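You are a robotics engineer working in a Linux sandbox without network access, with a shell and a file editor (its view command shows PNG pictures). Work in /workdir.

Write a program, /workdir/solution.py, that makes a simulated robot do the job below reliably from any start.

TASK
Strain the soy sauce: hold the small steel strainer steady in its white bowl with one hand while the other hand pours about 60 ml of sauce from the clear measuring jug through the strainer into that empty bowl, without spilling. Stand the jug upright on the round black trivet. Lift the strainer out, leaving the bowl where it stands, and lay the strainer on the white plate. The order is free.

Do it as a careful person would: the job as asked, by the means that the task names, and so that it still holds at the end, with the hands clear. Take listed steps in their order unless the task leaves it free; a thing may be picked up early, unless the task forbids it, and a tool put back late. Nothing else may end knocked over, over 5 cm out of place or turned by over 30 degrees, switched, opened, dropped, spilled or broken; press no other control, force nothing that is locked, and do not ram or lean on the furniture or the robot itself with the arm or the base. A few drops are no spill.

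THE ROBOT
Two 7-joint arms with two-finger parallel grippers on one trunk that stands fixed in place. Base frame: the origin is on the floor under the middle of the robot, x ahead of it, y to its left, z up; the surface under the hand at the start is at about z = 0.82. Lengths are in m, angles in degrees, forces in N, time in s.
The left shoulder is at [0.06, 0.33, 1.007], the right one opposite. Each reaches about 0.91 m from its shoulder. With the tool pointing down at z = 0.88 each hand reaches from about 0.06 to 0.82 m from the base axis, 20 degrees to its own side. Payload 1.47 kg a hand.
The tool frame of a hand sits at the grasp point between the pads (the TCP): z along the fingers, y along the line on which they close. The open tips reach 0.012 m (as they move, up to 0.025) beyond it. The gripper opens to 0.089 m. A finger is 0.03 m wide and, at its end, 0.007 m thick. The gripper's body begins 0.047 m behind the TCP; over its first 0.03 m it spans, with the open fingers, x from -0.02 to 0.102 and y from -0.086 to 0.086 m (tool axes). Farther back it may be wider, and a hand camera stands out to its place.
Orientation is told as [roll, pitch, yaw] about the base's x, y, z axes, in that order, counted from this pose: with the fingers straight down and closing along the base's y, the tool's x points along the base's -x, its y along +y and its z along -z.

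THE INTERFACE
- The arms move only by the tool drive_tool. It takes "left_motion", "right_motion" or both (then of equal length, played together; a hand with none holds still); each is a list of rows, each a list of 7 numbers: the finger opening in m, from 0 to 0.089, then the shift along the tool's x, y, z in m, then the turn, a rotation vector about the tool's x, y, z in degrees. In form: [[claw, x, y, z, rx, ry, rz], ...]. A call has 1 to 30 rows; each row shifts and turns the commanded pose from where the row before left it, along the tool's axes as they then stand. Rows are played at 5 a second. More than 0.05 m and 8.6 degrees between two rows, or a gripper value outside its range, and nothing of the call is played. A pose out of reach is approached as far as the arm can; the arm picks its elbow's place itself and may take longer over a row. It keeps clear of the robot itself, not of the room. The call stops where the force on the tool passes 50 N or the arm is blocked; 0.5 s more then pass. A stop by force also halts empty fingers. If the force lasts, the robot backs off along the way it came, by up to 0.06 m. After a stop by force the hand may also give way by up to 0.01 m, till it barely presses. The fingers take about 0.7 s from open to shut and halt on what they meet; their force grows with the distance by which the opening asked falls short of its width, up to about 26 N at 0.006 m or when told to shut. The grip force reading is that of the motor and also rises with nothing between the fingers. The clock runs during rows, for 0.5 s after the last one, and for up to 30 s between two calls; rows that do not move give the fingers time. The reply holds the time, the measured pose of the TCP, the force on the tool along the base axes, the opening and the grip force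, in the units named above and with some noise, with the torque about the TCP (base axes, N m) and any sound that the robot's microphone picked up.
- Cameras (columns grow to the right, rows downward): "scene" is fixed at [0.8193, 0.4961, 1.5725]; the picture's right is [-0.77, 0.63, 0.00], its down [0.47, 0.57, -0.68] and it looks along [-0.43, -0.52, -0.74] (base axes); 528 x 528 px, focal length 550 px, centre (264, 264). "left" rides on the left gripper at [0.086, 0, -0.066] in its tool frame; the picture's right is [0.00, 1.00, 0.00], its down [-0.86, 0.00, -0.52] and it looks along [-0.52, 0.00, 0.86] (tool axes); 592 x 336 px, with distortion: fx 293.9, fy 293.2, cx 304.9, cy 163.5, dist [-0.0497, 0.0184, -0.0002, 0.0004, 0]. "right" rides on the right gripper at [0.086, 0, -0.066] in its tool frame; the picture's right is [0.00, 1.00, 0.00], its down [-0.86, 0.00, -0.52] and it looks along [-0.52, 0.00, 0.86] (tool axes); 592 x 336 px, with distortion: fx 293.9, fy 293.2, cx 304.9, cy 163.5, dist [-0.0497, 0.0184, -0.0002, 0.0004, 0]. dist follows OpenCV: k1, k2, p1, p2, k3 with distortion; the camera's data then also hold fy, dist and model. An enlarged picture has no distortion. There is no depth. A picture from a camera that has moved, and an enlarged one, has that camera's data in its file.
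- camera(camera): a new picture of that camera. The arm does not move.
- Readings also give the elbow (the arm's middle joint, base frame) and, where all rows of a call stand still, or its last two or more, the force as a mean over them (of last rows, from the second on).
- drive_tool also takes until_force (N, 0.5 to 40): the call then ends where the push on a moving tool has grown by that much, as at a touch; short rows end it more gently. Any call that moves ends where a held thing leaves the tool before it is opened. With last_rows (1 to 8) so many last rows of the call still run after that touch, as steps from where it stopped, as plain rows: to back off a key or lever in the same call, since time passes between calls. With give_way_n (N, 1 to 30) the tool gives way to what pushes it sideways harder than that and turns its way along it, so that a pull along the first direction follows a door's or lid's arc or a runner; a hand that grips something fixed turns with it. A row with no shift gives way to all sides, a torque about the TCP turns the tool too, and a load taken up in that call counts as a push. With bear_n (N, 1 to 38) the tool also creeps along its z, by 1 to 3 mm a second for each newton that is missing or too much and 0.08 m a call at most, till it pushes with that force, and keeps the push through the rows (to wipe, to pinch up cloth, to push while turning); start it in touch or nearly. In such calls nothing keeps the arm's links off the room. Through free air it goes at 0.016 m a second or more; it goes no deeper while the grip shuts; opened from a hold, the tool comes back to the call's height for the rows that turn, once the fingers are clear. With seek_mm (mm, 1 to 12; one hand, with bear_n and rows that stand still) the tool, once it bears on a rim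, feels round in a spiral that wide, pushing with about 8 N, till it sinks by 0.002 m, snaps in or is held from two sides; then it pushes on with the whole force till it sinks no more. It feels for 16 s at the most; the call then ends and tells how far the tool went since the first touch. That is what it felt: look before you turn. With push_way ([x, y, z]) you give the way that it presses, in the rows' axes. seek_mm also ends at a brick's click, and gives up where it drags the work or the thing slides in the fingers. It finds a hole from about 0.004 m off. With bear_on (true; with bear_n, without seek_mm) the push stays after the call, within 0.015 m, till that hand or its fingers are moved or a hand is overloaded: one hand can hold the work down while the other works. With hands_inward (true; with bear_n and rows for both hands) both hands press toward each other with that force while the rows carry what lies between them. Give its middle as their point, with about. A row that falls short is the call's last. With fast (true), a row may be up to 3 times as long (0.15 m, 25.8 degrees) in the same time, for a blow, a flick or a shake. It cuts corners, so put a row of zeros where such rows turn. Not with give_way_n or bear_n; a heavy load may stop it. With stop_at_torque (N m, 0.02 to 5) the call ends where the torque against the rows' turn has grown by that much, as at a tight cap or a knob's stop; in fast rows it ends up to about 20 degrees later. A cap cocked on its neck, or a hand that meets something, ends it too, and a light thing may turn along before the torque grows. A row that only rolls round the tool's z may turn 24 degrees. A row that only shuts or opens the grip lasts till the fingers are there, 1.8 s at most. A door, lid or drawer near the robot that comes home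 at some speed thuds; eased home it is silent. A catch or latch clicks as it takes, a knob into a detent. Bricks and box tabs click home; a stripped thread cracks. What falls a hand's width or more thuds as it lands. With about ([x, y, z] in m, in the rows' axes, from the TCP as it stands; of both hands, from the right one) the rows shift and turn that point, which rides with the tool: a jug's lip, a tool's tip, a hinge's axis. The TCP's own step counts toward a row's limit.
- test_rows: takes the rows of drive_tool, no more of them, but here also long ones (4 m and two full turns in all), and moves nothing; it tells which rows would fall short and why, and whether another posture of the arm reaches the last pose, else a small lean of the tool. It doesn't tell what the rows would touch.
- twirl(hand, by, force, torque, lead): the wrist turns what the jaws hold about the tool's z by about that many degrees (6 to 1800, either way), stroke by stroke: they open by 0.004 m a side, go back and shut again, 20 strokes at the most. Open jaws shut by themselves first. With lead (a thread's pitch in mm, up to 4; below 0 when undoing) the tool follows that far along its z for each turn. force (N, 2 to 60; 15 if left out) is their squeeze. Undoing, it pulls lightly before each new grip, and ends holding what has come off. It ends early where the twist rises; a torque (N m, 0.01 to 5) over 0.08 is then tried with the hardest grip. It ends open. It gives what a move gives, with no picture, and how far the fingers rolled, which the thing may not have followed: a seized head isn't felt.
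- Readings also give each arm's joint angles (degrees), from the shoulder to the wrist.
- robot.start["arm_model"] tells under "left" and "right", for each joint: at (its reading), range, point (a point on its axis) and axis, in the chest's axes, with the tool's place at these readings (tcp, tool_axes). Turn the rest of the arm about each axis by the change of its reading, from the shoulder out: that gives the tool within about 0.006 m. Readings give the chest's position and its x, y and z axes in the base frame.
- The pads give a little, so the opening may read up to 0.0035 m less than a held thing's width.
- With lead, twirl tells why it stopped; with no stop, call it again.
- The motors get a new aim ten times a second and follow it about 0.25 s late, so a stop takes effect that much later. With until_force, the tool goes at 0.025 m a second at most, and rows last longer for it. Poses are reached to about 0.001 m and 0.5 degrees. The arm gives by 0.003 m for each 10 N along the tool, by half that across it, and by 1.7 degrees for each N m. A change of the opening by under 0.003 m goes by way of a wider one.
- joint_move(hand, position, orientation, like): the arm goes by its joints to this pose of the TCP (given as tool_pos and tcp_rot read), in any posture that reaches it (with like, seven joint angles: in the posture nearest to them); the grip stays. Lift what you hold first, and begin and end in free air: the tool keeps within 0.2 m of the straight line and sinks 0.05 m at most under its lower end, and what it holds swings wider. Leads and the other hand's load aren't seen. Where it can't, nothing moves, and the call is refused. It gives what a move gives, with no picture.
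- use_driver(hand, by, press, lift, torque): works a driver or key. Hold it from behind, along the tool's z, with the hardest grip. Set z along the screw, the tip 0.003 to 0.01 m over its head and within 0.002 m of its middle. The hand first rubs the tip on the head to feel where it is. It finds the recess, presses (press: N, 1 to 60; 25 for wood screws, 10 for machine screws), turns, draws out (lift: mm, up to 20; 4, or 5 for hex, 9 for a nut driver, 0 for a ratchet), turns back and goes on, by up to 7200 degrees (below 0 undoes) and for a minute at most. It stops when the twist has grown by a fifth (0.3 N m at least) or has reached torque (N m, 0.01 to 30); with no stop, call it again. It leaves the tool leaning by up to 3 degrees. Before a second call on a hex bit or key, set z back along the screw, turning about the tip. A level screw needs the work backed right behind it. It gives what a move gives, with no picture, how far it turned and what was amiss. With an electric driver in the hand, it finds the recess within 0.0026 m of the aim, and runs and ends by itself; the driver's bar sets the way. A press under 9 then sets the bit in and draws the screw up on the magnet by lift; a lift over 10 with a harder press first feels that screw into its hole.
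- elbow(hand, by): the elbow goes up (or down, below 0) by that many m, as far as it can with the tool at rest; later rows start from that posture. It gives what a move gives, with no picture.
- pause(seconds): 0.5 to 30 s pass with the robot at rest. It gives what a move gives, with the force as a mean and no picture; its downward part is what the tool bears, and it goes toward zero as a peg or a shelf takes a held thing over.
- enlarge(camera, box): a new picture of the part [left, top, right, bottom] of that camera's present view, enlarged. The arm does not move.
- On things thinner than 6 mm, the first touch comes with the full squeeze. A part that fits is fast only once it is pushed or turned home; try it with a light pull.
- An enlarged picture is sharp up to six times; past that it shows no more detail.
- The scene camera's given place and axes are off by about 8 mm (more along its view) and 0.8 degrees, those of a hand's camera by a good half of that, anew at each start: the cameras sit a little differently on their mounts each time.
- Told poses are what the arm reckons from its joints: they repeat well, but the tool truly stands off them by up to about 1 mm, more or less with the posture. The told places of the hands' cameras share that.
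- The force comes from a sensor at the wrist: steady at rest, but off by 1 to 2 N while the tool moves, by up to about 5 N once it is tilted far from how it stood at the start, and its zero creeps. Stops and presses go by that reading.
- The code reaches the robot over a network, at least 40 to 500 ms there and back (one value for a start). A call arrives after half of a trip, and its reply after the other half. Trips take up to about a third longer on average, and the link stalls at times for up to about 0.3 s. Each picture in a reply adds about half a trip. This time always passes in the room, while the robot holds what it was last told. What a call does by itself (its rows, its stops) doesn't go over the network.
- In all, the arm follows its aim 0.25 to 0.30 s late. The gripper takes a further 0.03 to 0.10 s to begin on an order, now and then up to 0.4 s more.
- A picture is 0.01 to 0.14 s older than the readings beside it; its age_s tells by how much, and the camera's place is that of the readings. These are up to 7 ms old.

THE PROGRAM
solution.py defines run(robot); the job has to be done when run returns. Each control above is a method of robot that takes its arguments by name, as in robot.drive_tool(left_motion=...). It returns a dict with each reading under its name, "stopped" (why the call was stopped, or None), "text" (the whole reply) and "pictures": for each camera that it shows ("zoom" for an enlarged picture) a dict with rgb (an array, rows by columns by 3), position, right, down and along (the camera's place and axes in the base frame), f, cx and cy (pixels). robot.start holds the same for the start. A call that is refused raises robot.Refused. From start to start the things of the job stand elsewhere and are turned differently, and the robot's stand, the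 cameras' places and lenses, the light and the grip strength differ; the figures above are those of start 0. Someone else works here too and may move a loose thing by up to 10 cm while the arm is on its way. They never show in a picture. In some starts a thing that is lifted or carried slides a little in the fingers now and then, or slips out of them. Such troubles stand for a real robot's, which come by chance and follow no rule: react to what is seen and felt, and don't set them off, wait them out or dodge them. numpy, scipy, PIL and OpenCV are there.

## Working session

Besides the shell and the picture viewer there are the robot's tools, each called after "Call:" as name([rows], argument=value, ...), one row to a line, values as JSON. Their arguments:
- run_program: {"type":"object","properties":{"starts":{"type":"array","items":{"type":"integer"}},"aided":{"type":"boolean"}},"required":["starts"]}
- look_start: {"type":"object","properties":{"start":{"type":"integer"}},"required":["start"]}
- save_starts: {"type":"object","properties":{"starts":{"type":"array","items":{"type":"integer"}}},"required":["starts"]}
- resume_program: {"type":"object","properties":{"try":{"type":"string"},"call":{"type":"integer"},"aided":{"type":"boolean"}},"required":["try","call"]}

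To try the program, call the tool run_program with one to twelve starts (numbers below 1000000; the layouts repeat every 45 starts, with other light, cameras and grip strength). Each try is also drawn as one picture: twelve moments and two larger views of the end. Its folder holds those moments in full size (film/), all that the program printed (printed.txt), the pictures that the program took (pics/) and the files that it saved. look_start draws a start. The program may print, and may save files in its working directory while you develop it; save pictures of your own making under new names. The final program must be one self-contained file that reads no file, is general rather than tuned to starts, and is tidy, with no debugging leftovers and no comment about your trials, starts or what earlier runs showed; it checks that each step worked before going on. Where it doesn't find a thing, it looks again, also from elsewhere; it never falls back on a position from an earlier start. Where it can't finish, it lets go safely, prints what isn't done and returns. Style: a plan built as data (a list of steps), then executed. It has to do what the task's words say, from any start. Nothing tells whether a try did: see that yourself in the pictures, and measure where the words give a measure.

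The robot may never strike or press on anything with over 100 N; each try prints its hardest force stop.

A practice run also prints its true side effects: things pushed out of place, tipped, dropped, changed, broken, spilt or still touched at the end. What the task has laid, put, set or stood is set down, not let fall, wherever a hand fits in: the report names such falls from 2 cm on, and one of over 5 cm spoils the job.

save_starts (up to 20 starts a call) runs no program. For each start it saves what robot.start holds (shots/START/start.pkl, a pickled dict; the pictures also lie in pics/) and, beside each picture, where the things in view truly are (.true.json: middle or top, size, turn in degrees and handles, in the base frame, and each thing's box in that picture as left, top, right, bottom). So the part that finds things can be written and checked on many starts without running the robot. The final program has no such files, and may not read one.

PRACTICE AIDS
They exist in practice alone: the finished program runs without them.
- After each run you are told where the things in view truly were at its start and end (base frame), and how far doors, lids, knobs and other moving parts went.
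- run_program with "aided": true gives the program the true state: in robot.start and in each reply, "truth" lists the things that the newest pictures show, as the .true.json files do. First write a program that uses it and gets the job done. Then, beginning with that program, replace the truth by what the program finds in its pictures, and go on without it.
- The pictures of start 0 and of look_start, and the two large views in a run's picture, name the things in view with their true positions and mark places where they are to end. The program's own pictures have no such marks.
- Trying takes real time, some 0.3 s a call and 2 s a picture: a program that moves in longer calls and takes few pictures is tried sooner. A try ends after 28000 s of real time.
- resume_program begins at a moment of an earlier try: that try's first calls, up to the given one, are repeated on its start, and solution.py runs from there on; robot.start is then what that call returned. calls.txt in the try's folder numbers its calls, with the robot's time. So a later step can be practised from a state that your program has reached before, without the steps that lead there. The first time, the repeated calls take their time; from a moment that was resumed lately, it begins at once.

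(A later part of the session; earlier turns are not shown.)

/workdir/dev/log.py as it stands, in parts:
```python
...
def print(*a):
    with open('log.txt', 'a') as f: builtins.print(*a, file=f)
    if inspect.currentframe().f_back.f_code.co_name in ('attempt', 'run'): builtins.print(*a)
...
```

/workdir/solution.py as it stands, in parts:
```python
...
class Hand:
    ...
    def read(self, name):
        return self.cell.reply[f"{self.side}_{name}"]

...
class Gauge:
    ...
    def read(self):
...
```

```bash
cd /workdir && sed -n 800,1143p solution.py; cp solution.py solution_clean_027.py; cp -r src src_bak_027
```

```text
    try:
        require(0.017 < hand.grip(0) < 0.027, "the fingers missed the jug's handle")
        way = goal[:3, 3] - jug[:3, 3]
        hand.glide(lambda u: shifted(jug, u * way + 0.002 * UP) @ pinch, 0.08)
        hand.glide(lambda u: shifted(jug, way + 0.002 * UP) @ pose(0, turn(z=u * angle)) @ pinch, 0.08)
        hand.shift(-0.002 * UP)
    finally:
        cell.note("jug", hand.goal @ np.linalg.inv(pinch))
        hand.grip(0.05)
    hand.shift(0.13 * UP)
    return cell.confirm("jug", hand.look())


def regard_jug(hand):
    """Note how the jug sits in the fingers, which show through it; False if it can't be made out."""
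    view = hand.look()
    view.hidden[:] = 0
    try:
        hand.load = np.linalg.inv(hand.tool_in(view)) @ hand.regard(HELD_JUG, view)
    except Setback:
        return False
    return True


def jug_over(hand, spot):
    """The jug over this spot, turned the way that suits the arm."""
    return pose(spot, turn(z=max(100, 122 + hand.outward(spot))))


def take_jug(cell):
    """Grip the jug's handle from the side, after sliding the jug to where the hand can do that."""
    hand = cell.left
    if hand.load is not None:
        return
    cell.right.park()
    for name in ("bowl", "trivet", "jug"):
        cell.where(name)
    overview = cell.look_out(*OVERVIEW)
    jug = sight_jug(cell)
    clearance = clearances(overview, jug)
    goal = best_stand(cell, jug, clearance)
    for _ in range(2):
        if gap(jug, goal)[0] > 0.02 or gap(jug, goal)[1] > 12 and awkwardness(cell, jug) > 0:
            jug = slide_jug(cell, jug, goal)
    ready = JUG_GRASP @ pose([0, 0, -0.06])
    hand.swing(shifted(jug @ ready, 0.16 * UP))
    hand.claw = hand.gape
    hand.shift(-0.06 * UP)
    cell.confirm("jug", hand.look())
    hand.move(jug @ ready, 0.1)
    jug = cell.confirm("jug", hand.look())
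    hand.move(jug @ JUG_GRASP, 0.04, until_force=8)
    hand.take(jug)


def hover_jug(cell):
    """Hold the jug upright just over the trivet."""
    hand = cell.left
    hover = jug_over(hand, at_height(cell.where("trivet")[:3, 3], TRIVET_TOP + HOVER))
    if apart(hand.held()[:3, 3], hover[:3, 3]) > 0.08 or hand.held()[2, 3] < hover[2, 3] - 0.01:
        hand.bring(shifted(hand.held(), max(0, hover[2, 3] - hand.held()[2, 3]) * UP), 0.04)
        regard_jug(hand)
        hand.bring(upright(hand.held(), hover[2, 3]), 0.04)
    hand.bring(hover, 0.1)


def trivet_below(cell):
    """Whether the right hand's camera shows the trivet's dark disc where it should be, beside the jug's foot."""
    view = cell.right.look()
    view.hide(placed(cell.left.held(), jug_body()))
    inner, outer = (view.project(placed(cell.places["trivet"], arc(r, z))) for r, z in ((0.079, 0.018), (0.106, 0.008)))
    darker = (view.sample(view.grey, outer) - view.sample(view.grey, inner) > 0.2)[view.sees(inner) & view.sees(outer)]
    return len(darker) > 12 and darker.mean() > 0.9


def lose_trivet(cell):
    """Take the jug some way back toward where it stood, so that the trivet can be sought."""
    cell.places["trivet"] = None
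    hover, home = (upright(place, TRIVET_TOP + HOVER) for place in (cell.left.held(), cell.places["jug"]))
    cell.left.bring(hover, 0.04)
    cell.left.bring(blend(hover, home, 0.7), 0.1)


def stand_jug(cell):
    """Lower the jug till the trivet bears it, and let go."""
    hand = cell.left
    if not trivet_below(cell):
        lose_trivet(cell)
        hover_jug(cell)
    regard_jug(hand)
    hand.bring(jug_over(hand, at_height(cell.places["trivet"][:3, 3], TRIVET_TOP + 0.01)), 0.03)
    if not hand.lower(0.018, 1.5):
        lose_trivet(cell)
        raise Setback("the jug did not come to rest on the trivet")
    hand.let_go()


def jug_stands(cell):
    """Whether the jug is seen standing with its whole foot on the trivet."""
    if cell.left.load is not None or apart(cell.where("jug")[:3, 3], cell.where("trivet")[:3, 3]) > 0.06:
        return False
    view = cell.left.watch(cell.places["jug"][:3, 3] + 0.06 * UP, 0.36, 70, 10)
    return apart(cell.find("trivet", view)[:3, 3], cell.find("jug", view)[:3, 3]) < 0.033


# ------------------------------------------------------------- the strainer

def strainer_grasp(strainer):
    """Pose of the tool at the strainer's handle: from behind, rolled like it, and more steeply where it lies low."""
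    handle = placed(strainer, np.array([0.1145, 0, BASKET_HEIGHT + 0.002]))
    roll = Rotation.from_rotvec(np.arcsin(strainer[2, 1]) * strainer[:3, 0]).as_matrix()
    axes = roll @ aim(bearing(-strainer[:3, 0]), np.interp(handle[2] - TABLE, [0.02, 0.04], [65, 22]))
    return pose(at_height(handle, max(handle[2], TABLE + 0.019)), axes) @ pose([0, 0, -0.01])


def sight_strainer(cell):
    """Place of the strainer, seen from over its handle: where it was left, in the bowl, or on its way to the plate."""
    def guesses():
        if cell.places["strainer"] is not None:
            yield cell.places["strainer"]
        bowl, plate = (cell.where(name)[:3, 3] for name in ("bowl", "plate"))
        for share in (0, 1, 0.6, 0.3):
            facing = 180 + share * plate_azimuth(cell.right, plate)
            yield pose(bowl + share * (plate - bowl), turn(z=facing))

    for guess in guesses():
        cell.right.swing(upright(guess, BOWL_FLOOR) @ pose([0.145, 0, 0.21], aim(180, 30)))
        view = cell.right.look()
        if cell.spot("strainer", view, guess[:3, 3]):
            for name in ("bowl", "plate"):
                cell.spot(name, view, cell.places["strainer"][:3, 3], 0.06)
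            return cell.places["strainer"]
    raise Setback("the strainer was not found")


def take_strainer(cell):
    """Grip the wire handle of the strainer from behind."""
    hand = cell.right
    if hand.load is not None:
        return
    strainer = sight_strainer(cell)
    hand.claw = hand.gape
    hand.move(shifted(strainer_grasp(strainer) @ pose([0, 0, -0.02]), 0.04 * UP))
    strainer = cell.confirm("strainer", hand.look())
    hand.move(strainer_grasp(strainer), 0.05, until_force=8)
    hand.take(strainer)


def plate_azimuth(hand, plate):
    """The way for the hand to point when it lays the strainer on the plate."""
    def strain(azimuth):
        wrist = plate - 0.32 * heading(azimuth)
        return (abs(apart(wrist, hand.shoulder) - 0.43) + 2 * max(0, 0.17 - wrist[0])
                + (not 50 < hand.outward(wrist) - azimuth < 155))

    return min(range(-115, 21, 5), key=strain)


def sight_plate(cell):
    """Place of the plate, seen past the strainer that hangs over it, or else from farther back."""
    hand = cell.right
    if not cell.spot("plate", hand.look(), cell.places["plate"][:3, 3], least_in_view=0.3):
        hand.move(shifted(hand.goal @ pose([0, 0, -0.04]), 0.09 * UP), 0.1)
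        cell.find("plate", hand.look(), 0.3)
    return cell.places["plate"][:3, 3]


def lay_strainer(cell):
    """Lift the strainer out, let it drain, and lay it on the plate."""
    hand = cell.right
    plate = cell.where("plate")[:3, 3]

    def over(spot, height):
        azimuth = plate_azimuth(hand, spot)
        return pose(at_height(spot + 0.027 * heading(azimuth), height), turn(z=azimuth + 180))

    height = BOWL_FLOOR + 0.052
    hand.bring(shifted(hand.held(), (height - hand.held()[2, 3]) * UP), 0.04)
    cell.call("pause", seconds=2)
    droop = 1.4 * max(0, height - hand.regard(STRAINER, hand.look())[2, 3])
    hand.shift(droop * UP, 0.04)
    hand.bring(blend(hand.held(), over(plate, height + droop), 0.4), 0.15, 30)
    for _ in range(3):
        hand.bring(over(plate, PLATE_FLOOR + 0.035 + droop), 0.15, 30)
        before, plate = plate, sight_plate(cell)
        if apart(before, plate) < 0.02:
            break
    hand.bring(over(plate, PLATE_FLOOR - 0.001), 0.04)
    hand.let_go()


def strainer_lies(cell):
    """Whether the strainer is seen lying on the plate."""
    if cell.right.load is not None:
        return False
    strainer = sight_strainer(cell)
    return apart(strainer[:3, 3], cell.where("plate")[:3, 3]) < 0.05


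# ------------------------------------------------------------------ pouring

WANTED = 60.0
# The far wall of the basket from its mesh up: radius, height, and the ml in the bowl when the sauce stands there.
WALL = np.array([[0.020, 0.0035, 8], [0.0245, 0.0045, 14], [0.0285, 0.009, 31], [0.0300, 0.0153, 60],
                 [0.0340, 0.030, 132]])


class Gauge:
    """Reads how much is in the bowl from how high the sauce stands in the basket, seen by the hand that holds it."""

    def __init__(self, hand):
        self.hand = hand
        view = hand.look()
        basket = hand.regard(STRAINER, view)
        middle = view.project(placed(basket, BASKET_HEIGHT * UP))
        left, top = (int(value) for value in np.clip(middle - [110, 68], 0, view.size - [220, 125]))
        self.box = [left, top, left + 220, top + 125]
        ring = replace(STRAINER, outlines=lambda eye: strainer_outlines(eye)[:1])
        self.basket = ring.adjust(hand.enlarge(self.box), lambda x: shifted(basket, x), [0.002] * 3, 0.02)
        self.marks = np.arange(WALL[0, 2], WALL[-1, 2])
        radii, heights = (np.interp(self.marks, WALL[:, 2], WALL[:, k]) for k in (0, 1))
        self.points = placed(self.basket, np.array([arc(r, z, 135, 225, 21) for r, z in zip(radii, heights)]))

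    def read(self):
        view = self.hand.enlarge(self.box)
        pixels = view.project(self.points)
        red, blue = (np.log(view.sample(view.rgb[..., k], pixels) + 8) for k in (0, 2))
        dim, brown = (shade - np.median(shade[-30:], 0) for shade in (-blue, red - blue))
        wet = ((dim > 0.4) & (brown > 0.15)).mean(1) > np.where(self.marks < WALL[1, 2], 0.2, 0.5)
        return self.marks[wet].max() if wet.any() else 0.0


def tilted(hand, basket, angle):
    """The jug tipped by this angle: its lip comes over the basket, and its foot stays clear of the trivet."""
    ring = placed(basket, BASKET_HEIGHT * UP)
    onset = min(1, angle / 55)
    yaw = 90 + (1 - onset) * (bearing(jug_over(hand, ring + [0, 0.15, 0])[:3, 0]) - 90)
    drop = -(turn(y=-angle) @ ([-JUG_FOOT, 0, 0] - JUG_LIP))[2]
    lip = at_height(ring, max(ring[2] + 0.022, TRIVET_TOP + HOVER + drop))
    return pose(lip + (0.006 + 0.07 * (1 - onset) ** 2) * heading(yaw), turn(y=-angle, z=yaw)) @ pose(-JUG_LIP)


def lean(place):
    return np.degrees(np.arccos(min(1, place[2, 2])))


def pour(cell):
    """Tip the jug little by little till the gauge shows the wanted amount."""
    hand, gauge = cell.left, Gauge(cell.right)
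    require(apart(gauge.basket[:3, 3], cell.where("bowl")[:3, 3]) < 0.022, "the strainer does not sit in the bowl")

    def tip(goal, spin):
        start = lean(hand.held())
        hand.carry(lambda u: tilted(hand, gauge.basket, start + u * (goal - start)), 0.15, spin)

    regard_jug(hand)
    hand.bring(tilted(hand, gauge.basket, 0), 0.08)
    try:
        tip(52, 20)
        require(regard_jug(hand), "the jug's spout does not show over the strainer")
        tip(56, 8)
        while (level := gauge.read()) < WANTED - 5:
            require(lean(hand.held()) < (79 if level else 76), "no more sauce comes")
            require(cell.right.holds(), "the strainer slips in the fingers")
            tip(lean(hand.held()) + (np.clip((WANTED - 10 - level) / 40, 0.15, 0.8) if level else 1.3), 5)
    finally:
        for angle in (max(0, lean(hand.held()) - 12), 0):
            with suppress(Setback):
                tip(angle, 20)
            cell.call("pause", seconds=1)
        cell.poured = gauge.read()


# ----------------------------------------------------------------- the plan

@dataclass
class Step:
    """A goal, the actions that lead to it, the test of whether it is reached, and whether later steps need it."""

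    goal: str
    actions: list
    reached: Callable
    needed: bool = False


LANDMARKS = ["plate", "bowl", "trivet", "jug"]
PLAN = [
    Step("find the things on the table", [lambda cell: cell.search(LANDMARKS)],
         lambda cell: all(cell.places[name] is not None for name in LANDMARKS), needed=True),
    Step("pour about 60 ml through the strainer", [take_jug, hover_jug, take_strainer, pour],
         lambda cell: cell.poured > WANTED - 8, needed=True),
    Step("stand the jug on the trivet", [take_jug, hover_jug, stand_jug], jug_stands),
    Step("lay the strainer on the plate", [take_strainer, lay_strainer], strainer_lies),
]
TRIES = 4


def put_down(hand):
    """Set down what a hand holds, or what may still hang on one of its fingers, and leave the hand clear."""
    with suppress(Setback):
        if hand.load is not None and (hand.holds() or hand.thing == "jug"):
            held = hand.held()
            hand.move(upright(held, held[2, 3]) @ np.linalg.inv(hand.load), 0.05, 20)
            hand.lower(held[2, 3] - TABLE + 0.003, 5)
    with suppress(Setback):
        hand.let_go()


def take_stock(cell):
    """After a setback the fingers get time to shut again; a hand that then has no hold on its thing draws back."""
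    cell.call("pause", seconds=1)
    for hand in (cell.right, cell.left):
        if hand.load is None or not hand.holds():
            put_down(hand)


def attempt(cell, step):
    for tries in range(TRIES + 1):
        try:
            if step.reached(cell):
                return True
            if tries < TRIES:
                for action in step.actions:
                    action(cell)
        except Setback as setback:
            print(f"{step.goal}: {setback}")
            take_stock(cell)
    for hand in (cell.left, cell.right):
        put_down(hand)
    return False


def run(robot):
    cell = Cell(robot)
    done = []
    for step in PLAN:
        if attempt(cell, step):
            done.append(step)
        elif step.needed:
            break
    print(f"About {cell.poured:.0f} ml are in the bowl.")
    for step in PLAN:
        if step not in done:
            print(f"Not done: {step.goal}.")
```

Call:
run_program(starts=[124,125,126,127,128,129,130,131,132,133,134,135], aided=false)

```text
start 124: the program ran to its end; ended at 174 s after 117 calls; force stops 0; side effects: none; picture: runs/027_start124/film.png
truly, at the start (base frame, m): steel strainer middle [0.608, 0.055, 0.851], turned -173.0 degrees; measuring jug middle [0.362, 0.185, 0.892], turned 34.0 degrees; small bowl middle [0.657, 0.055, 0.845], turned 91.0 degrees; trivet top [0.631, 0.26, 0.838], turned -90.0 degrees; side plate middle [0.391, -0.234, 0.83], turned -87.0 degrees; trivet middle [0.631, 0.26, 0.829], turned -90.0 degrees; teaspoon middle [0.581, -0.295, 0.827], turned 10.0 degrees
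truly, at the end (base frame, m): steel strainer middle [0.385, -0.222, 0.849], turned 116.0 degrees; measuring jug middle [0.624, 0.273, 0.91], turned 115.0 degrees; small bowl middle [0.657, 0.055, 0.845], turned 92.0 degrees; trivet top [0.631, 0.26, 0.838], turned -90.0 degrees; side plate middle [0.391, -0.234, 0.83], turned -87.0 degrees; teaspoon middle [0.581, -0.295, 0.827], turned 10.0 degrees; aluminium pot middle [0.361, 0.6, 0.876], turned -90.0 degrees; chopping board middle [0.649, -0.015, 0.822], turned 91.0 degrees
truly, parts that move: left table drawer slides from 0 (shut) to 320 (open) mm: 0 at the start, 0 to 0 on the way, 0 at the end; kitchen scale tare button slides from 0 (shut) to 2 (open) mm: -0 at the start, -0 to -0 on the way, -0 at the end
About 61 ml are in the bowl.

start 125: the program ran to its end; ended at 179 s after 116 calls; force stops 0; side effects: none; picture: runs/027_start125/film.png
truly, at the start (base frame, m): steel strainer middle [0.737, 0.108, 0.851], turned -173.0 degrees; measuring jug middle [0.484, 0.116, 0.892], turned 12.0 degrees; small bowl middle [0.786, 0.108, 0.845], turned 91.0 degrees; trivet top [0.76, 0.313, 0.838], turned -90.0 degrees; side plate middle [0.495, -0.248, 0.83], turned 161.0 degrees
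truly, at the end (base frame, m): steel strainer middle [0.485, -0.234, 0.849], turned 126.0 degrees; measuring jug middle [0.752, 0.325, 0.91], turned 120.0 degrees; small bowl middle [0.786, 0.108, 0.845], turned 91.0 degrees; trivet top [0.76, 0.313, 0.838], turned -90.0 degrees; side plate middle [0.495, -0.248, 0.83], turned 161.0 degrees; teaspoon middle [0.71, -0.242, 0.827], turned 10.0 degrees; aluminium pot middle [0.49, 0.653, 0.876], turned -90.0 degrees
truly, parts that move: kitchen scale tare button slides from 0 (shut) to 2 (open) mm: -0 at the start, -0 to -0 on the way, -0 at the end; dial turns from 0 (shut) to 355 (open) degrees: 0 at the start, 0 to 0 on the way, 0 at the end
About 61 ml are in the bowl.

start 126: the program ran to its end; ended at 174 s after 115 calls; force stops 0; side effects: none; picture: runs/027_start126/film.png
truly, at the start (base frame, m): steel strainer middle [0.569, 0.005, 0.851], turned -173.0 degrees; measuring jug middle [0.378, 0.204, 0.892], turned 166.0 degrees; small bowl middle [0.618, 0.005, 0.845], turned 91.0 degrees; trivet top [0.592, 0.21, 0.838], turned -90.0 degrees; side plate middle [0.334, -0.226, 0.83], turned -105.0 degrees; trivet middle [0.592, 0.21, 0.829], turned -90.0 degrees; chopping board middle [0.61, -0.065, 0.822], turned 91.0 degrees; teaspoon middle [0.542, -0.345, 0.827], turned 10.0 degrees
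truly, at the end (base frame, m): steel strainer middle [0.33, -0.211, 0.849], turned 113.0 degrees; measuring jug middle [0.588, 0.221, 0.91], turned 109.0 degrees; small bowl middle [0.618, 0.005, 0.845], turned 91.0 degrees; trivet top [0.592, 0.21, 0.838], turned -90.0 degrees; side plate middle [0.334, -0.226, 0.83], turned -105.0 degrees; aluminium pot middle [0.322, 0.55, 0.876], turned -90.0 degrees; chopping board middle [0.61, -0.065, 0.822], turned 91.0 degrees; teaspoon middle [0.542, -0.345, 0.827], turned 10.0 degrees; wooden spoon middle [0.592, 0.345, 0.828], turned -4.0 degrees; sauce ladle middle [0.602, 0.42, 0.85], turned 7.0 degrees
truly, parts that move: kitchen scale tare button slides from 0 (shut) to 2 (open) mm: -0 at the start, -0 to -0 on the way, -0 at the end; dial turns from 0 (shut) to 355 (open) degrees: 0 at the start, 0 to 0 on the way, 0 at the end
About 63 ml are in the bowl.

start 127: the program ran to its end; ended at 167 s after 117 calls; force stops 0; side effects: none; picture: runs/027_start127/film.png
truly, at the start (base frame, m): steel strainer middle [0.687, 0.046, 0.851], turned -173.0 degrees; measuring jug middle [0.396, 0.313, 0.892], turned 34.0 degrees; small bowl middle [0.736, 0.046, 0.845], turned 92.0 degrees; trivet top [0.71, 0.251, 0.838], turned -90.0 degrees; side plate middle [0.429, -0.042, 0.83], turned 91.0 degrees; teaspoon middle [0.66, -0.304, 0.827], turned 10.0 degrees; sauce bottle middle [0.86, -0.4, 0.911], turned -102.0 degrees; funnel middle [0.83, -0.53, 0.882], turned -50.0 degrees; chopping board middle [0.728, -0.024, 0.822], turned 92.0 degrees
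truly, at the end (base frame, m): steel strainer middle [0.416, -0.032, 0.849], turned 144.0 degrees; measuring jug middle [0.703, 0.265, 0.91], turned 114.0 degrees; small bowl middle [0.736, 0.046, 0.845], turned 91.0 degrees; trivet top [0.71, 0.251, 0.838], turned -90.0 degrees; side plate middle [0.429, -0.042, 0.83], turned 91.0 degrees; aluminium pot middle [0.44, 0.591, 0.876], turned -90.0 degrees
truly, parts that move: kitchen scale tare button slides from 0 (shut) to 2 (open) mm: -0 at the start, -0 to -0 on the way, -0 at the end; dial turns from 0 (shut) to 355 (open) degrees: 0 at the start, 0 to 0 on the way, 0 at the end
About 61 ml are in the bowl.

start 128: the program ran to its end; ended at 186 s after 118 calls; force stops 0; side effects: none; picture: runs/027_start128/film.png
truly, at the start (base frame, m): steel strainer middle [0.687, 0.051, 0.851], turned -173.0 degrees; measuring jug middle [0.418, 0.251, 0.892], turned -26.0 degrees; small bowl middle [0.736, 0.051, 0.845], turned 91.0 degrees; trivet top [0.71, 0.256, 0.838], turned -90.0 degrees; side plate middle [0.413, -0.246, 0.83], turned -158.0 degrees; left table drawer middle [0.471, 0.315, 0.721], slid to 0.0 (shut 0.0, open 0.32)
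truly, at the end (base frame, m): steel strainer middle [0.406, -0.232, 0.849], turned 114.0 degrees; measuring jug middle [0.706, 0.267, 0.91], turned 116.0 degrees; small bowl middle [0.736, 0.051, 0.845], turned 92.0 degrees; trivet top [0.71, 0.256, 0.838], turned -90.0 degrees; side plate middle [0.413, -0.246, 0.83], turned -158.0 degrees; aluminium pot middle [0.44, 0.596, 0.876], turned -90.0 degrees; teaspoon middle [0.66, -0.299, 0.827], turned 10.0 degrees; chopping board middle [0.728, -0.019, 0.822], turned 91.0 degrees
truly, parts that move: left table drawer slides from 0 (shut) to 320 (open) mm: 0 at the start, 0 to 0 on the way, 0 at the end; kitchen scale tare button slides from 0 (shut) to 2 (open) mm: -0 at the start, -0 to -0 on the way, -0 at the end; dial turns from 0 (shut) to 355 (open) degrees: 0 at the start, 0 to 0 on the way, 0 at the end
About 63 ml are in the bowl.

start 129: the program ran to its end; ended at 197 s after 116 calls; force stops 0; side effects: none; picture: runs/027_start129/film.png
truly, at the start (base frame, m): steel strainer middle [0.687, 0.06, 0.851], turned -173.0 degrees; measuring jug middle [0.43, 0.276, 0.892], turned -32.0 degrees; small bowl middle [0.736, 0.06, 0.845], turned 91.0 degrees; trivet top [0.736, 0.249, 0.838], turned 0.0 degrees; side plate middle [0.402, -0.159, 0.83], turned 25.0 degrees; aluminium pot middle [0.44, 0.605, 0.876], turned -90.0 degrees
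truly, at the end (base frame, m): steel strainer middle [0.392, -0.145, 0.849], turned 131.0 degrees; measuring jug middle [0.733, 0.256, 0.91], turned 116.0 degrees; small bowl middle [0.736, 0.06, 0.845], turned 91.0 degrees; trivet top [0.736, 0.249, 0.838], turned 0.0 degrees; side plate middle [0.402, -0.159, 0.83], turned 25.0 degrees; aluminium pot middle [0.44, 0.605, 0.876], turned -90.0 degrees
truly, parts that move: dial turns from 0 (shut) to 355 (open) degrees: 0 at the start, 0 to 0 on the way, 0 at the end; kitchen scale tare button slides from 0 (shut) to 2 (open) mm: -0 at the start, -0 to -0 on the way, -0 at the end
About 59 ml are in the bowl.

start 130: the program ran to its end; ended at 195 s after 110 calls; force stops 0; side effects: none; picture: runs/027_start130/film.png
truly, at the start (base frame, m): steel strainer middle [0.633, 0.055, 0.851], turned -173.0 degrees; measuring jug middle [0.41, 0.247, 0.892], turned 159.0 degrees; small bowl middle [0.682, 0.055, 0.845], turned 92.0 degrees; trivet top [0.656, 0.26, 0.838], turned -90.0 degrees; side plate middle [0.367, -0.134, 0.83], turned -154.0 degrees; teaspoon middle [0.606, -0.295, 0.827], turned 10.0 degrees; right table drawer middle [0.471, -0.265, 0.721], slid to 0.0 (shut 0.0, open 0.32)
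truly, at the end (base frame, m): steel strainer middle [0.357, -0.122, 0.849], turned 129.0 degrees; measuring jug middle [0.649, 0.267, 0.91], turned 115.0 degrees; small bowl middle [0.682, 0.055, 0.845], turned 92.0 degrees; trivet top [0.656, 0.26, 0.838], turned -90.0 degrees; side plate middle [0.367, -0.134, 0.83], turned -154.0 degrees; aluminium pot middle [0.386, 0.6, 0.876], turned -90.0 degrees; chopping board middle [0.674, -0.015, 0.822], turned 91.0 degrees
truly, parts that move: right table drawer slides from 0 (shut) to 320 (open) mm: 0 at the start, 0 to 0 on the way, 0 at the end; kitchen scale tare button slides from 0 (shut) to 2 (open) mm: -0 at the start, -0 to -0 on the way, -0 at the end; dial turns from 0 (shut) to 355 (open) degrees: 0 at the start, 0 to 0 on the way, 0 at the end
About 61 ml are in the bowl.

start 131: the program ran to its end; ended at 176 s after 112 calls; force stops 0; side effects: none; picture: runs/027_start131/film.png
truly, at the start (base frame, m): steel strainer middle [0.737, -0.041, 0.851], turned -173.0 degrees; measuring jug middle [0.421, 0.061, 0.892], turned 68.0 degrees; small bowl middle [0.786, -0.041, 0.845], turned 91.0 degrees; trivet top [0.76, 0.164, 0.838], turned -90.0 degrees; side plate middle [0.429, -0.253, 0.83], turned -101.0 degrees
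truly, at the end (base frame, m): steel strainer middle [0.422, -0.242, 0.849], turned 115.0 degrees; measuring jug middle [0.753, 0.178, 0.91], turned 107.0 degrees; small bowl middle [0.786, -0.041, 0.845], turned 92.0 degrees; trivet top [0.76, 0.164, 0.838], turned -90.0 degrees; side plate middle [0.429, -0.253, 0.83], turned -101.0 degrees; aluminium pot middle [0.49, 0.504, 0.876], turned -90.0 degrees
truly, parts that move: left table drawer slides from 0 (shut) to 320 (open) mm: 0 at the start, 0 to 0 on the way, 0 at the end; kitchen scale tare button slides from 0 (shut) to 2 (open) mm: -0 at the start, -0 to -0 on the way, -0 at the end; dial turns from 0 (shut) to 355 (open) degrees: 0 at the start, 0 to 0 on the way, 0 at the end
About 60 ml are in the bowl.

start 132: the program ran to its end; ended at 159 s after 119 calls; force stops 0; side effects: none; picture: runs/027_start132/film.png
truly, at the start (base frame, m): steel strainer middle [0.637, 0.099, 0.851], turned -173.0 degrees; measuring jug middle [0.393, 0.099, 0.892], turned 172.0 degrees; small bowl middle [0.686, 0.099, 0.845], turned 91.0 degrees; trivet top [0.67, 0.291, 0.838], turned 172.0 degrees; side plate middle [0.336, -0.26, 0.83], turned -8.0 degrees
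truly, at the end (base frame, m): steel strainer middle [0.333, -0.243, 0.849], turned 105.0 degrees; measuring jug middle [0.668, 0.301, 0.91], turned 118.0 degrees; small bowl middle [0.686, 0.099, 0.845], turned 92.0 degrees; trivet top [0.67, 0.291, 0.838], turned 172.0 degrees; side plate middle [0.336, -0.26, 0.83], turned -8.0 degrees; teaspoon middle [0.61, -0.251, 0.827], turned 10.0 degrees; aluminium pot middle [0.39, 0.644, 0.876], turned -90.0 degrees
truly, parts that move: kitchen scale tare button slides from 0 (shut) to 2 (open) mm: -0 at the start, -0 to -0 on the way, -0 at the end; dial turns from 0 (shut) to 355 (open) degrees: 0 at the start, 0 to 0 on the way, 0 at the end
About 64 ml are in the bowl.

start 133: the program ran to its end; ended at 199 s after 116 calls; force stops 0; side effects: none; picture: runs/027_start133/film.png
truly, at the start (base frame, m): steel strainer middle [0.709, 0.055, 0.851], turned -173.0 degrees; measuring jug middle [0.407, 0.31, 0.892], turned -64.0 degrees; small bowl middle [0.758, 0.055, 0.845], turned 92.0 degrees; trivet top [0.732, 0.26, 0.838], turned -90.0 degrees; side plate middle [0.382, 0.001, 0.83], turned 115.0 degrees; sponge middle [0.68, -0.63, 0.836]
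truly, at the end (base frame, m): steel strainer middle [0.371, 0.016, 0.849], turned 132.0 degrees; measuring jug middle [0.728, 0.268, 0.91], turned 116.0 degrees; small bowl middle [0.758, 0.055, 0.845], turned 91.0 degrees; trivet top [0.732, 0.26, 0.838], turned -90.0 degrees; side plate middle [0.382, 0.001, 0.83], turned 115.0 degrees; aluminium pot middle [0.462, 0.6, 0.876], turned -90.0 degrees
truly, parts that move: dial turns from 0 (shut) to 355 (open) degrees: 0 at the start, 0 to 0 on the way, 0 at the end; kitchen scale tare button slides from 0 (shut) to 2 (open) mm: -0 at the start, -0 to -0 on the way, -0 at the end
About 62 ml are in the bowl.

start 134: the program ran to its end; ended at 160 s after 113 calls; force stops 0; side effects: none; picture: runs/027_start134/film.png
truly, at the start (base frame, m): steel strainer middle [0.687, 0.018, 0.851], turned -173.0 degrees; measuring jug middle [0.46, 0.321, 0.892], turned -102.0 degrees; small bowl middle [0.736, 0.018, 0.845], turned 91.0 degrees; trivet top [0.71, 0.224, 0.838], turned -90.0 degrees; side plate middle [0.434, -0.217, 0.83], turned 165.0 degrees
truly, at the end (base frame, m): steel strainer middle [0.424, -0.201, 0.849], turned 125.0 degrees; measuring jug middle [0.708, 0.235, 0.91], turned 113.0 degrees; small bowl middle [0.736, 0.018, 0.845], turned 91.0 degrees; trivet top [0.71, 0.224, 0.838], turned -90.0 degrees; side plate middle [0.434, -0.217, 0.83], turned 165.0 degrees; aluminium pot middle [0.44, 0.564, 0.876], turned -90.0 degrees; chopping board middle [0.728, -0.052, 0.822], turned 91.0 degrees; teaspoon middle [0.66, -0.331, 0.827], turned 10.0 degrees
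truly, parts that move: kitchen scale tare button slides from 0 (shut) to 2 (open) mm: -0 at the start, -0 to -0 on the way, -0 at the end; dial turns from 0 (shut) to 355 (open) degrees: 0 at the start, 0 to 0 on the way, 0 at the end
About 59 ml are in the bowl.

start 135: the program ran to its end; ended at 211 s after 109 calls; force stops 0; side effects: none; picture: runs/027_start135/film.png
truly, at the start (base frame, m): steel strainer middle [0.637, 0.037, 0.851], turned -173.0 degrees; measuring jug middle [0.382, 0.18, 0.892], turned -76.0 degrees; small bowl middle [0.686, 0.037, 0.845], turned 91.0 degrees; trivet top [0.66, 0.243, 0.838], turned -90.0 degrees; side plate middle [0.315, -0.181, 0.83], turned -19.0 degrees; chopping board middle [0.678, -0.033, 0.822], turned 91.0 degrees; teaspoon middle [0.61, -0.312, 0.827], turned 10.0 degrees
truly, at the end (base frame, m): steel strainer middle [0.309, -0.168, 0.849], turned 116.0 degrees; measuring jug middle [0.658, 0.254, 0.91], turned 115.0 degrees; small bowl middle [0.686, 0.037, 0.845], turned 92.0 degrees; trivet top [0.66, 0.243, 0.838], turned -90.0 degrees; side plate middle [0.315, -0.181, 0.83], turned -19.0 degrees; aluminium pot middle [0.39, 0.583, 0.876], turned -90.0 degrees
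truly, parts that move: kitchen scale tare button slides from 0 (shut) to 2 (open) mm: -0 at the start, -0 to -0 on the way, -0 at the end; dial turns from 0 (shut) to 355 (open) degrees: 0 at the start, 0 to 0 on the way, 0 at the end
About 59 ml are in the bowl.
```

```bash
cd /workdir && cat dev/ends.py && python dev/ends.py 027 && for d in runs/027_*; do echo $d; cat $d/printed.txt; done; ls runs/027_start124 runs/027_start124/film; cmp solution.py solution_clean_027.py && echo same
```

```text
import cv2,numpy as np,glob,sys
ims=[]
for d in sorted(glob.glob('/workdir/runs/%s_start*'%sys.argv[1])):
    a=cv2.imread(sorted(glob.glob(d+'/film/*.png'))[-1]); a=cv2.resize(a,(400,400),interpolation=cv2.INTER_AREA); cv2.putText(a,d.split('start')[-1],(5,25),0,0.8,(0,0,255),2); ims.append(a)
while len(ims)%4: ims.append(np.zeros_like(ims[0]))
cv2.imwrite('/workdir/dev/ends.png',np.vstack([np.hstack(ims[i:i+4]) for i in range(0,len(ims),4)]))
runs/027_start124
About 61 ml are in the bowl.
runs/027_start125
About 61 ml are in the bowl.
runs/027_start126
About 63 ml are in the bowl.
runs/027_start127
About 61 ml are in the bowl.
runs/027_start128
About 63 ml are in the bowl.
runs/027_start129
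About 59 ml are in the bowl.
runs/027_start130
About 61 ml are in the bowl.
runs/027_start131
About 60 ml are in the bowl.
runs/027_start132
About 64 ml are in the bowl.
runs/027_start133
About 62 ml are in the bowl.
runs/027_start134
About 59 ml are in the bowl.
runs/027_start135
About 59 ml are in the bowl.
runs/027_start124:
calls.txt
film
film.png
pics
printed.txt
solution.py

runs/027_start124/film:
00_0s.png
01_12s.png
02_26s.png
03_51s.png
04_67s.png
05_79s.png
06_92s.png
07_103s.png
08_116s.png
09_141s.png
10_157s.png
11_174s.png
same
```

View /workdir/runs/027_start135/film.png

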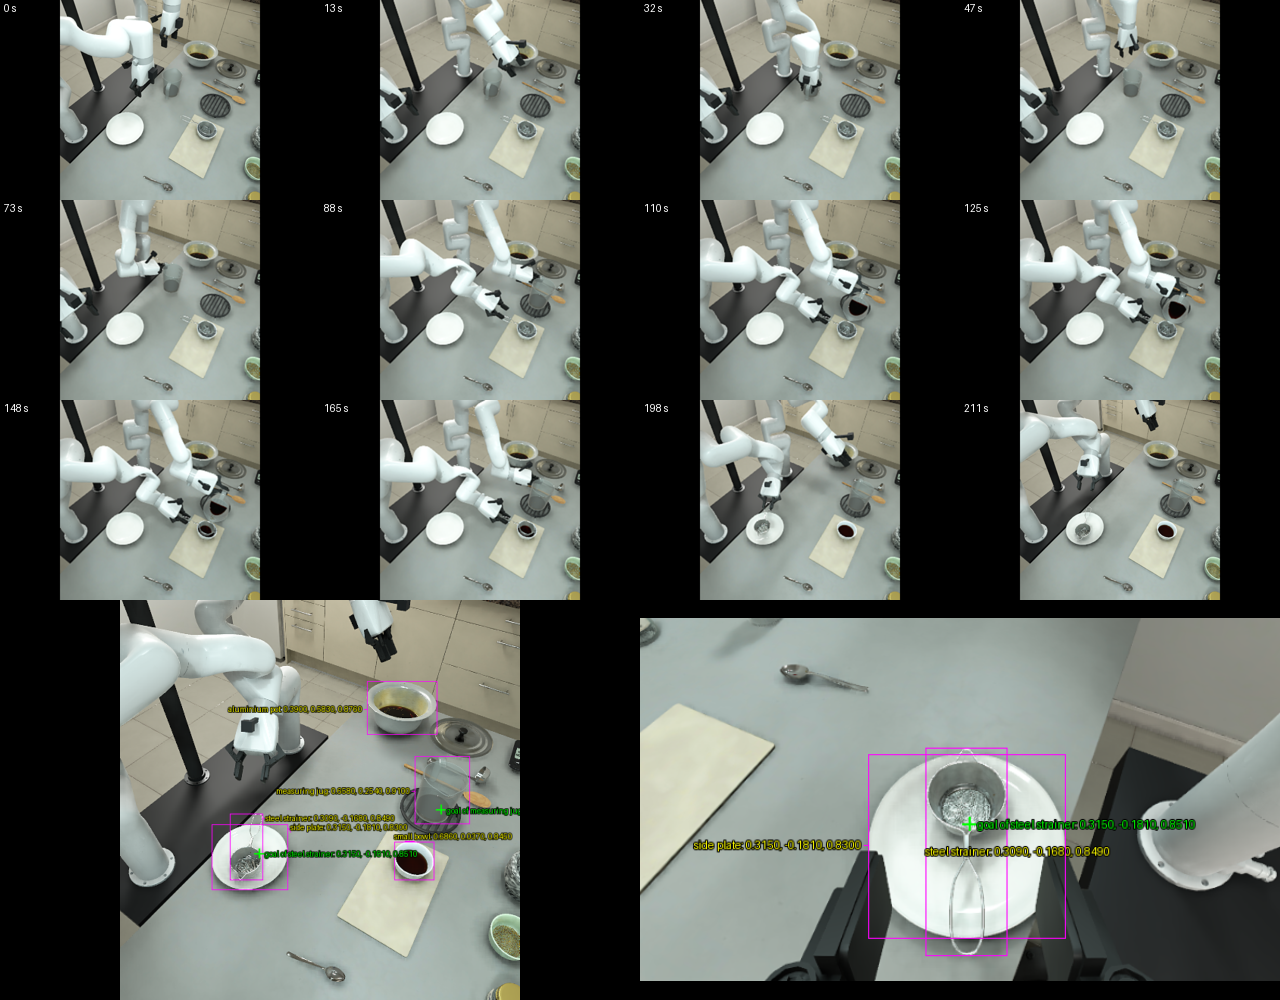

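View /workdir/dev/ends.png

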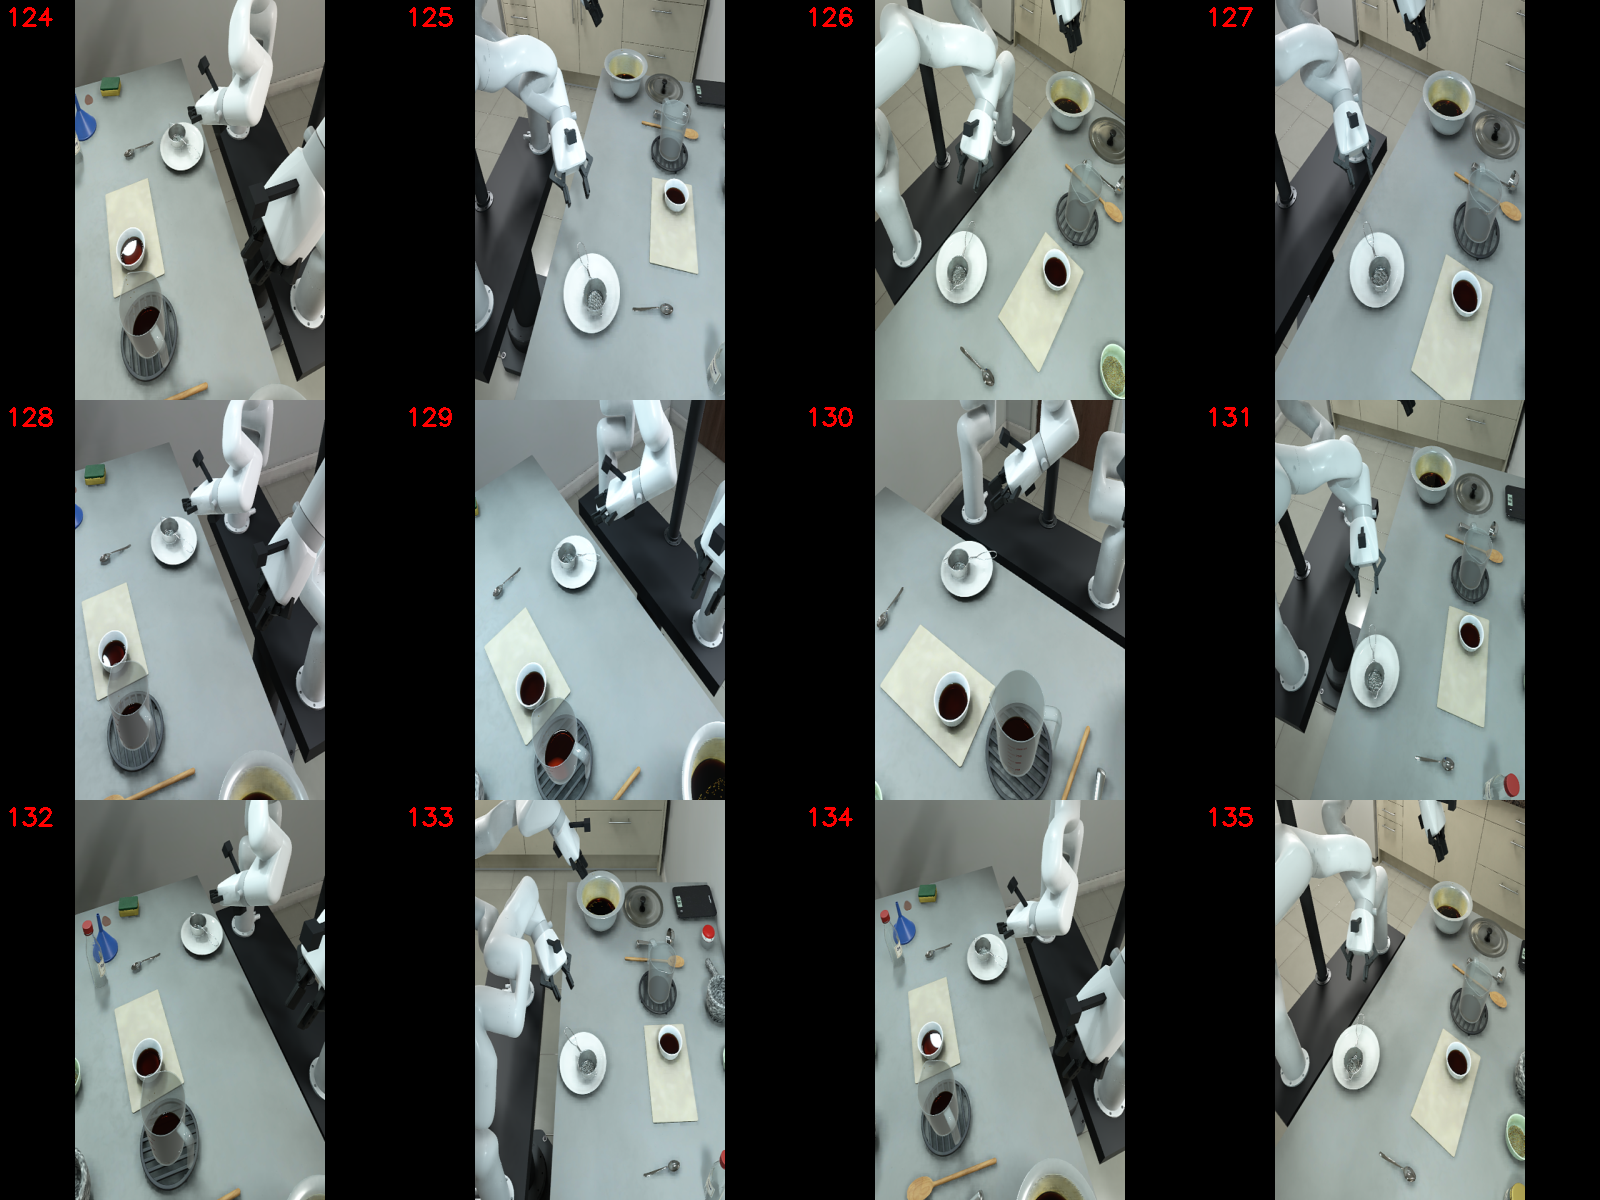

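```bash
cd /workdir && python - <<'E'
import ast,sys
src=open('solution.py').read()
t=ast.parse(src)
print('imports',[ (n.module if isinstance(n,ast.ImportFrom) else n.names[0].name) for n in t.body if isinstance(n,(ast.Import,ast.ImportFrom))])
print('max line',max(map(len,src.splitlines())))
print([l for l in src.splitlines() if 'print(' in l])
E
python -m pyflakes solution.py 2>&1 | head; grep -n -i -E "stopped|slip|refus" runs/027_*/calls.txt | head; head -5 runs/027_start124/calls.txt; for d in runs/027_*; do cmp $d/solution.py solution.py; done; echo checked
```

```text
imports ['contextlib', 'dataclasses', 'itertools', 'typing', 'cv2', 'numpy', 'scipy.ndimage', 'scipy.spatial.transform']
max line 120
['            print(f"{step.goal}: {setback}")', '    print(f"About {cell.poured:.0f} ml are in the bowl.")', '            print(f"Not done: {step.goal}.")']
python3.13: No module named pyflakes
1 3.3 s joint_move
2 6.5 s joint_move
3 6.6 s camera
4 9.6 s joint_move
5 9.7 s camera
checked
```

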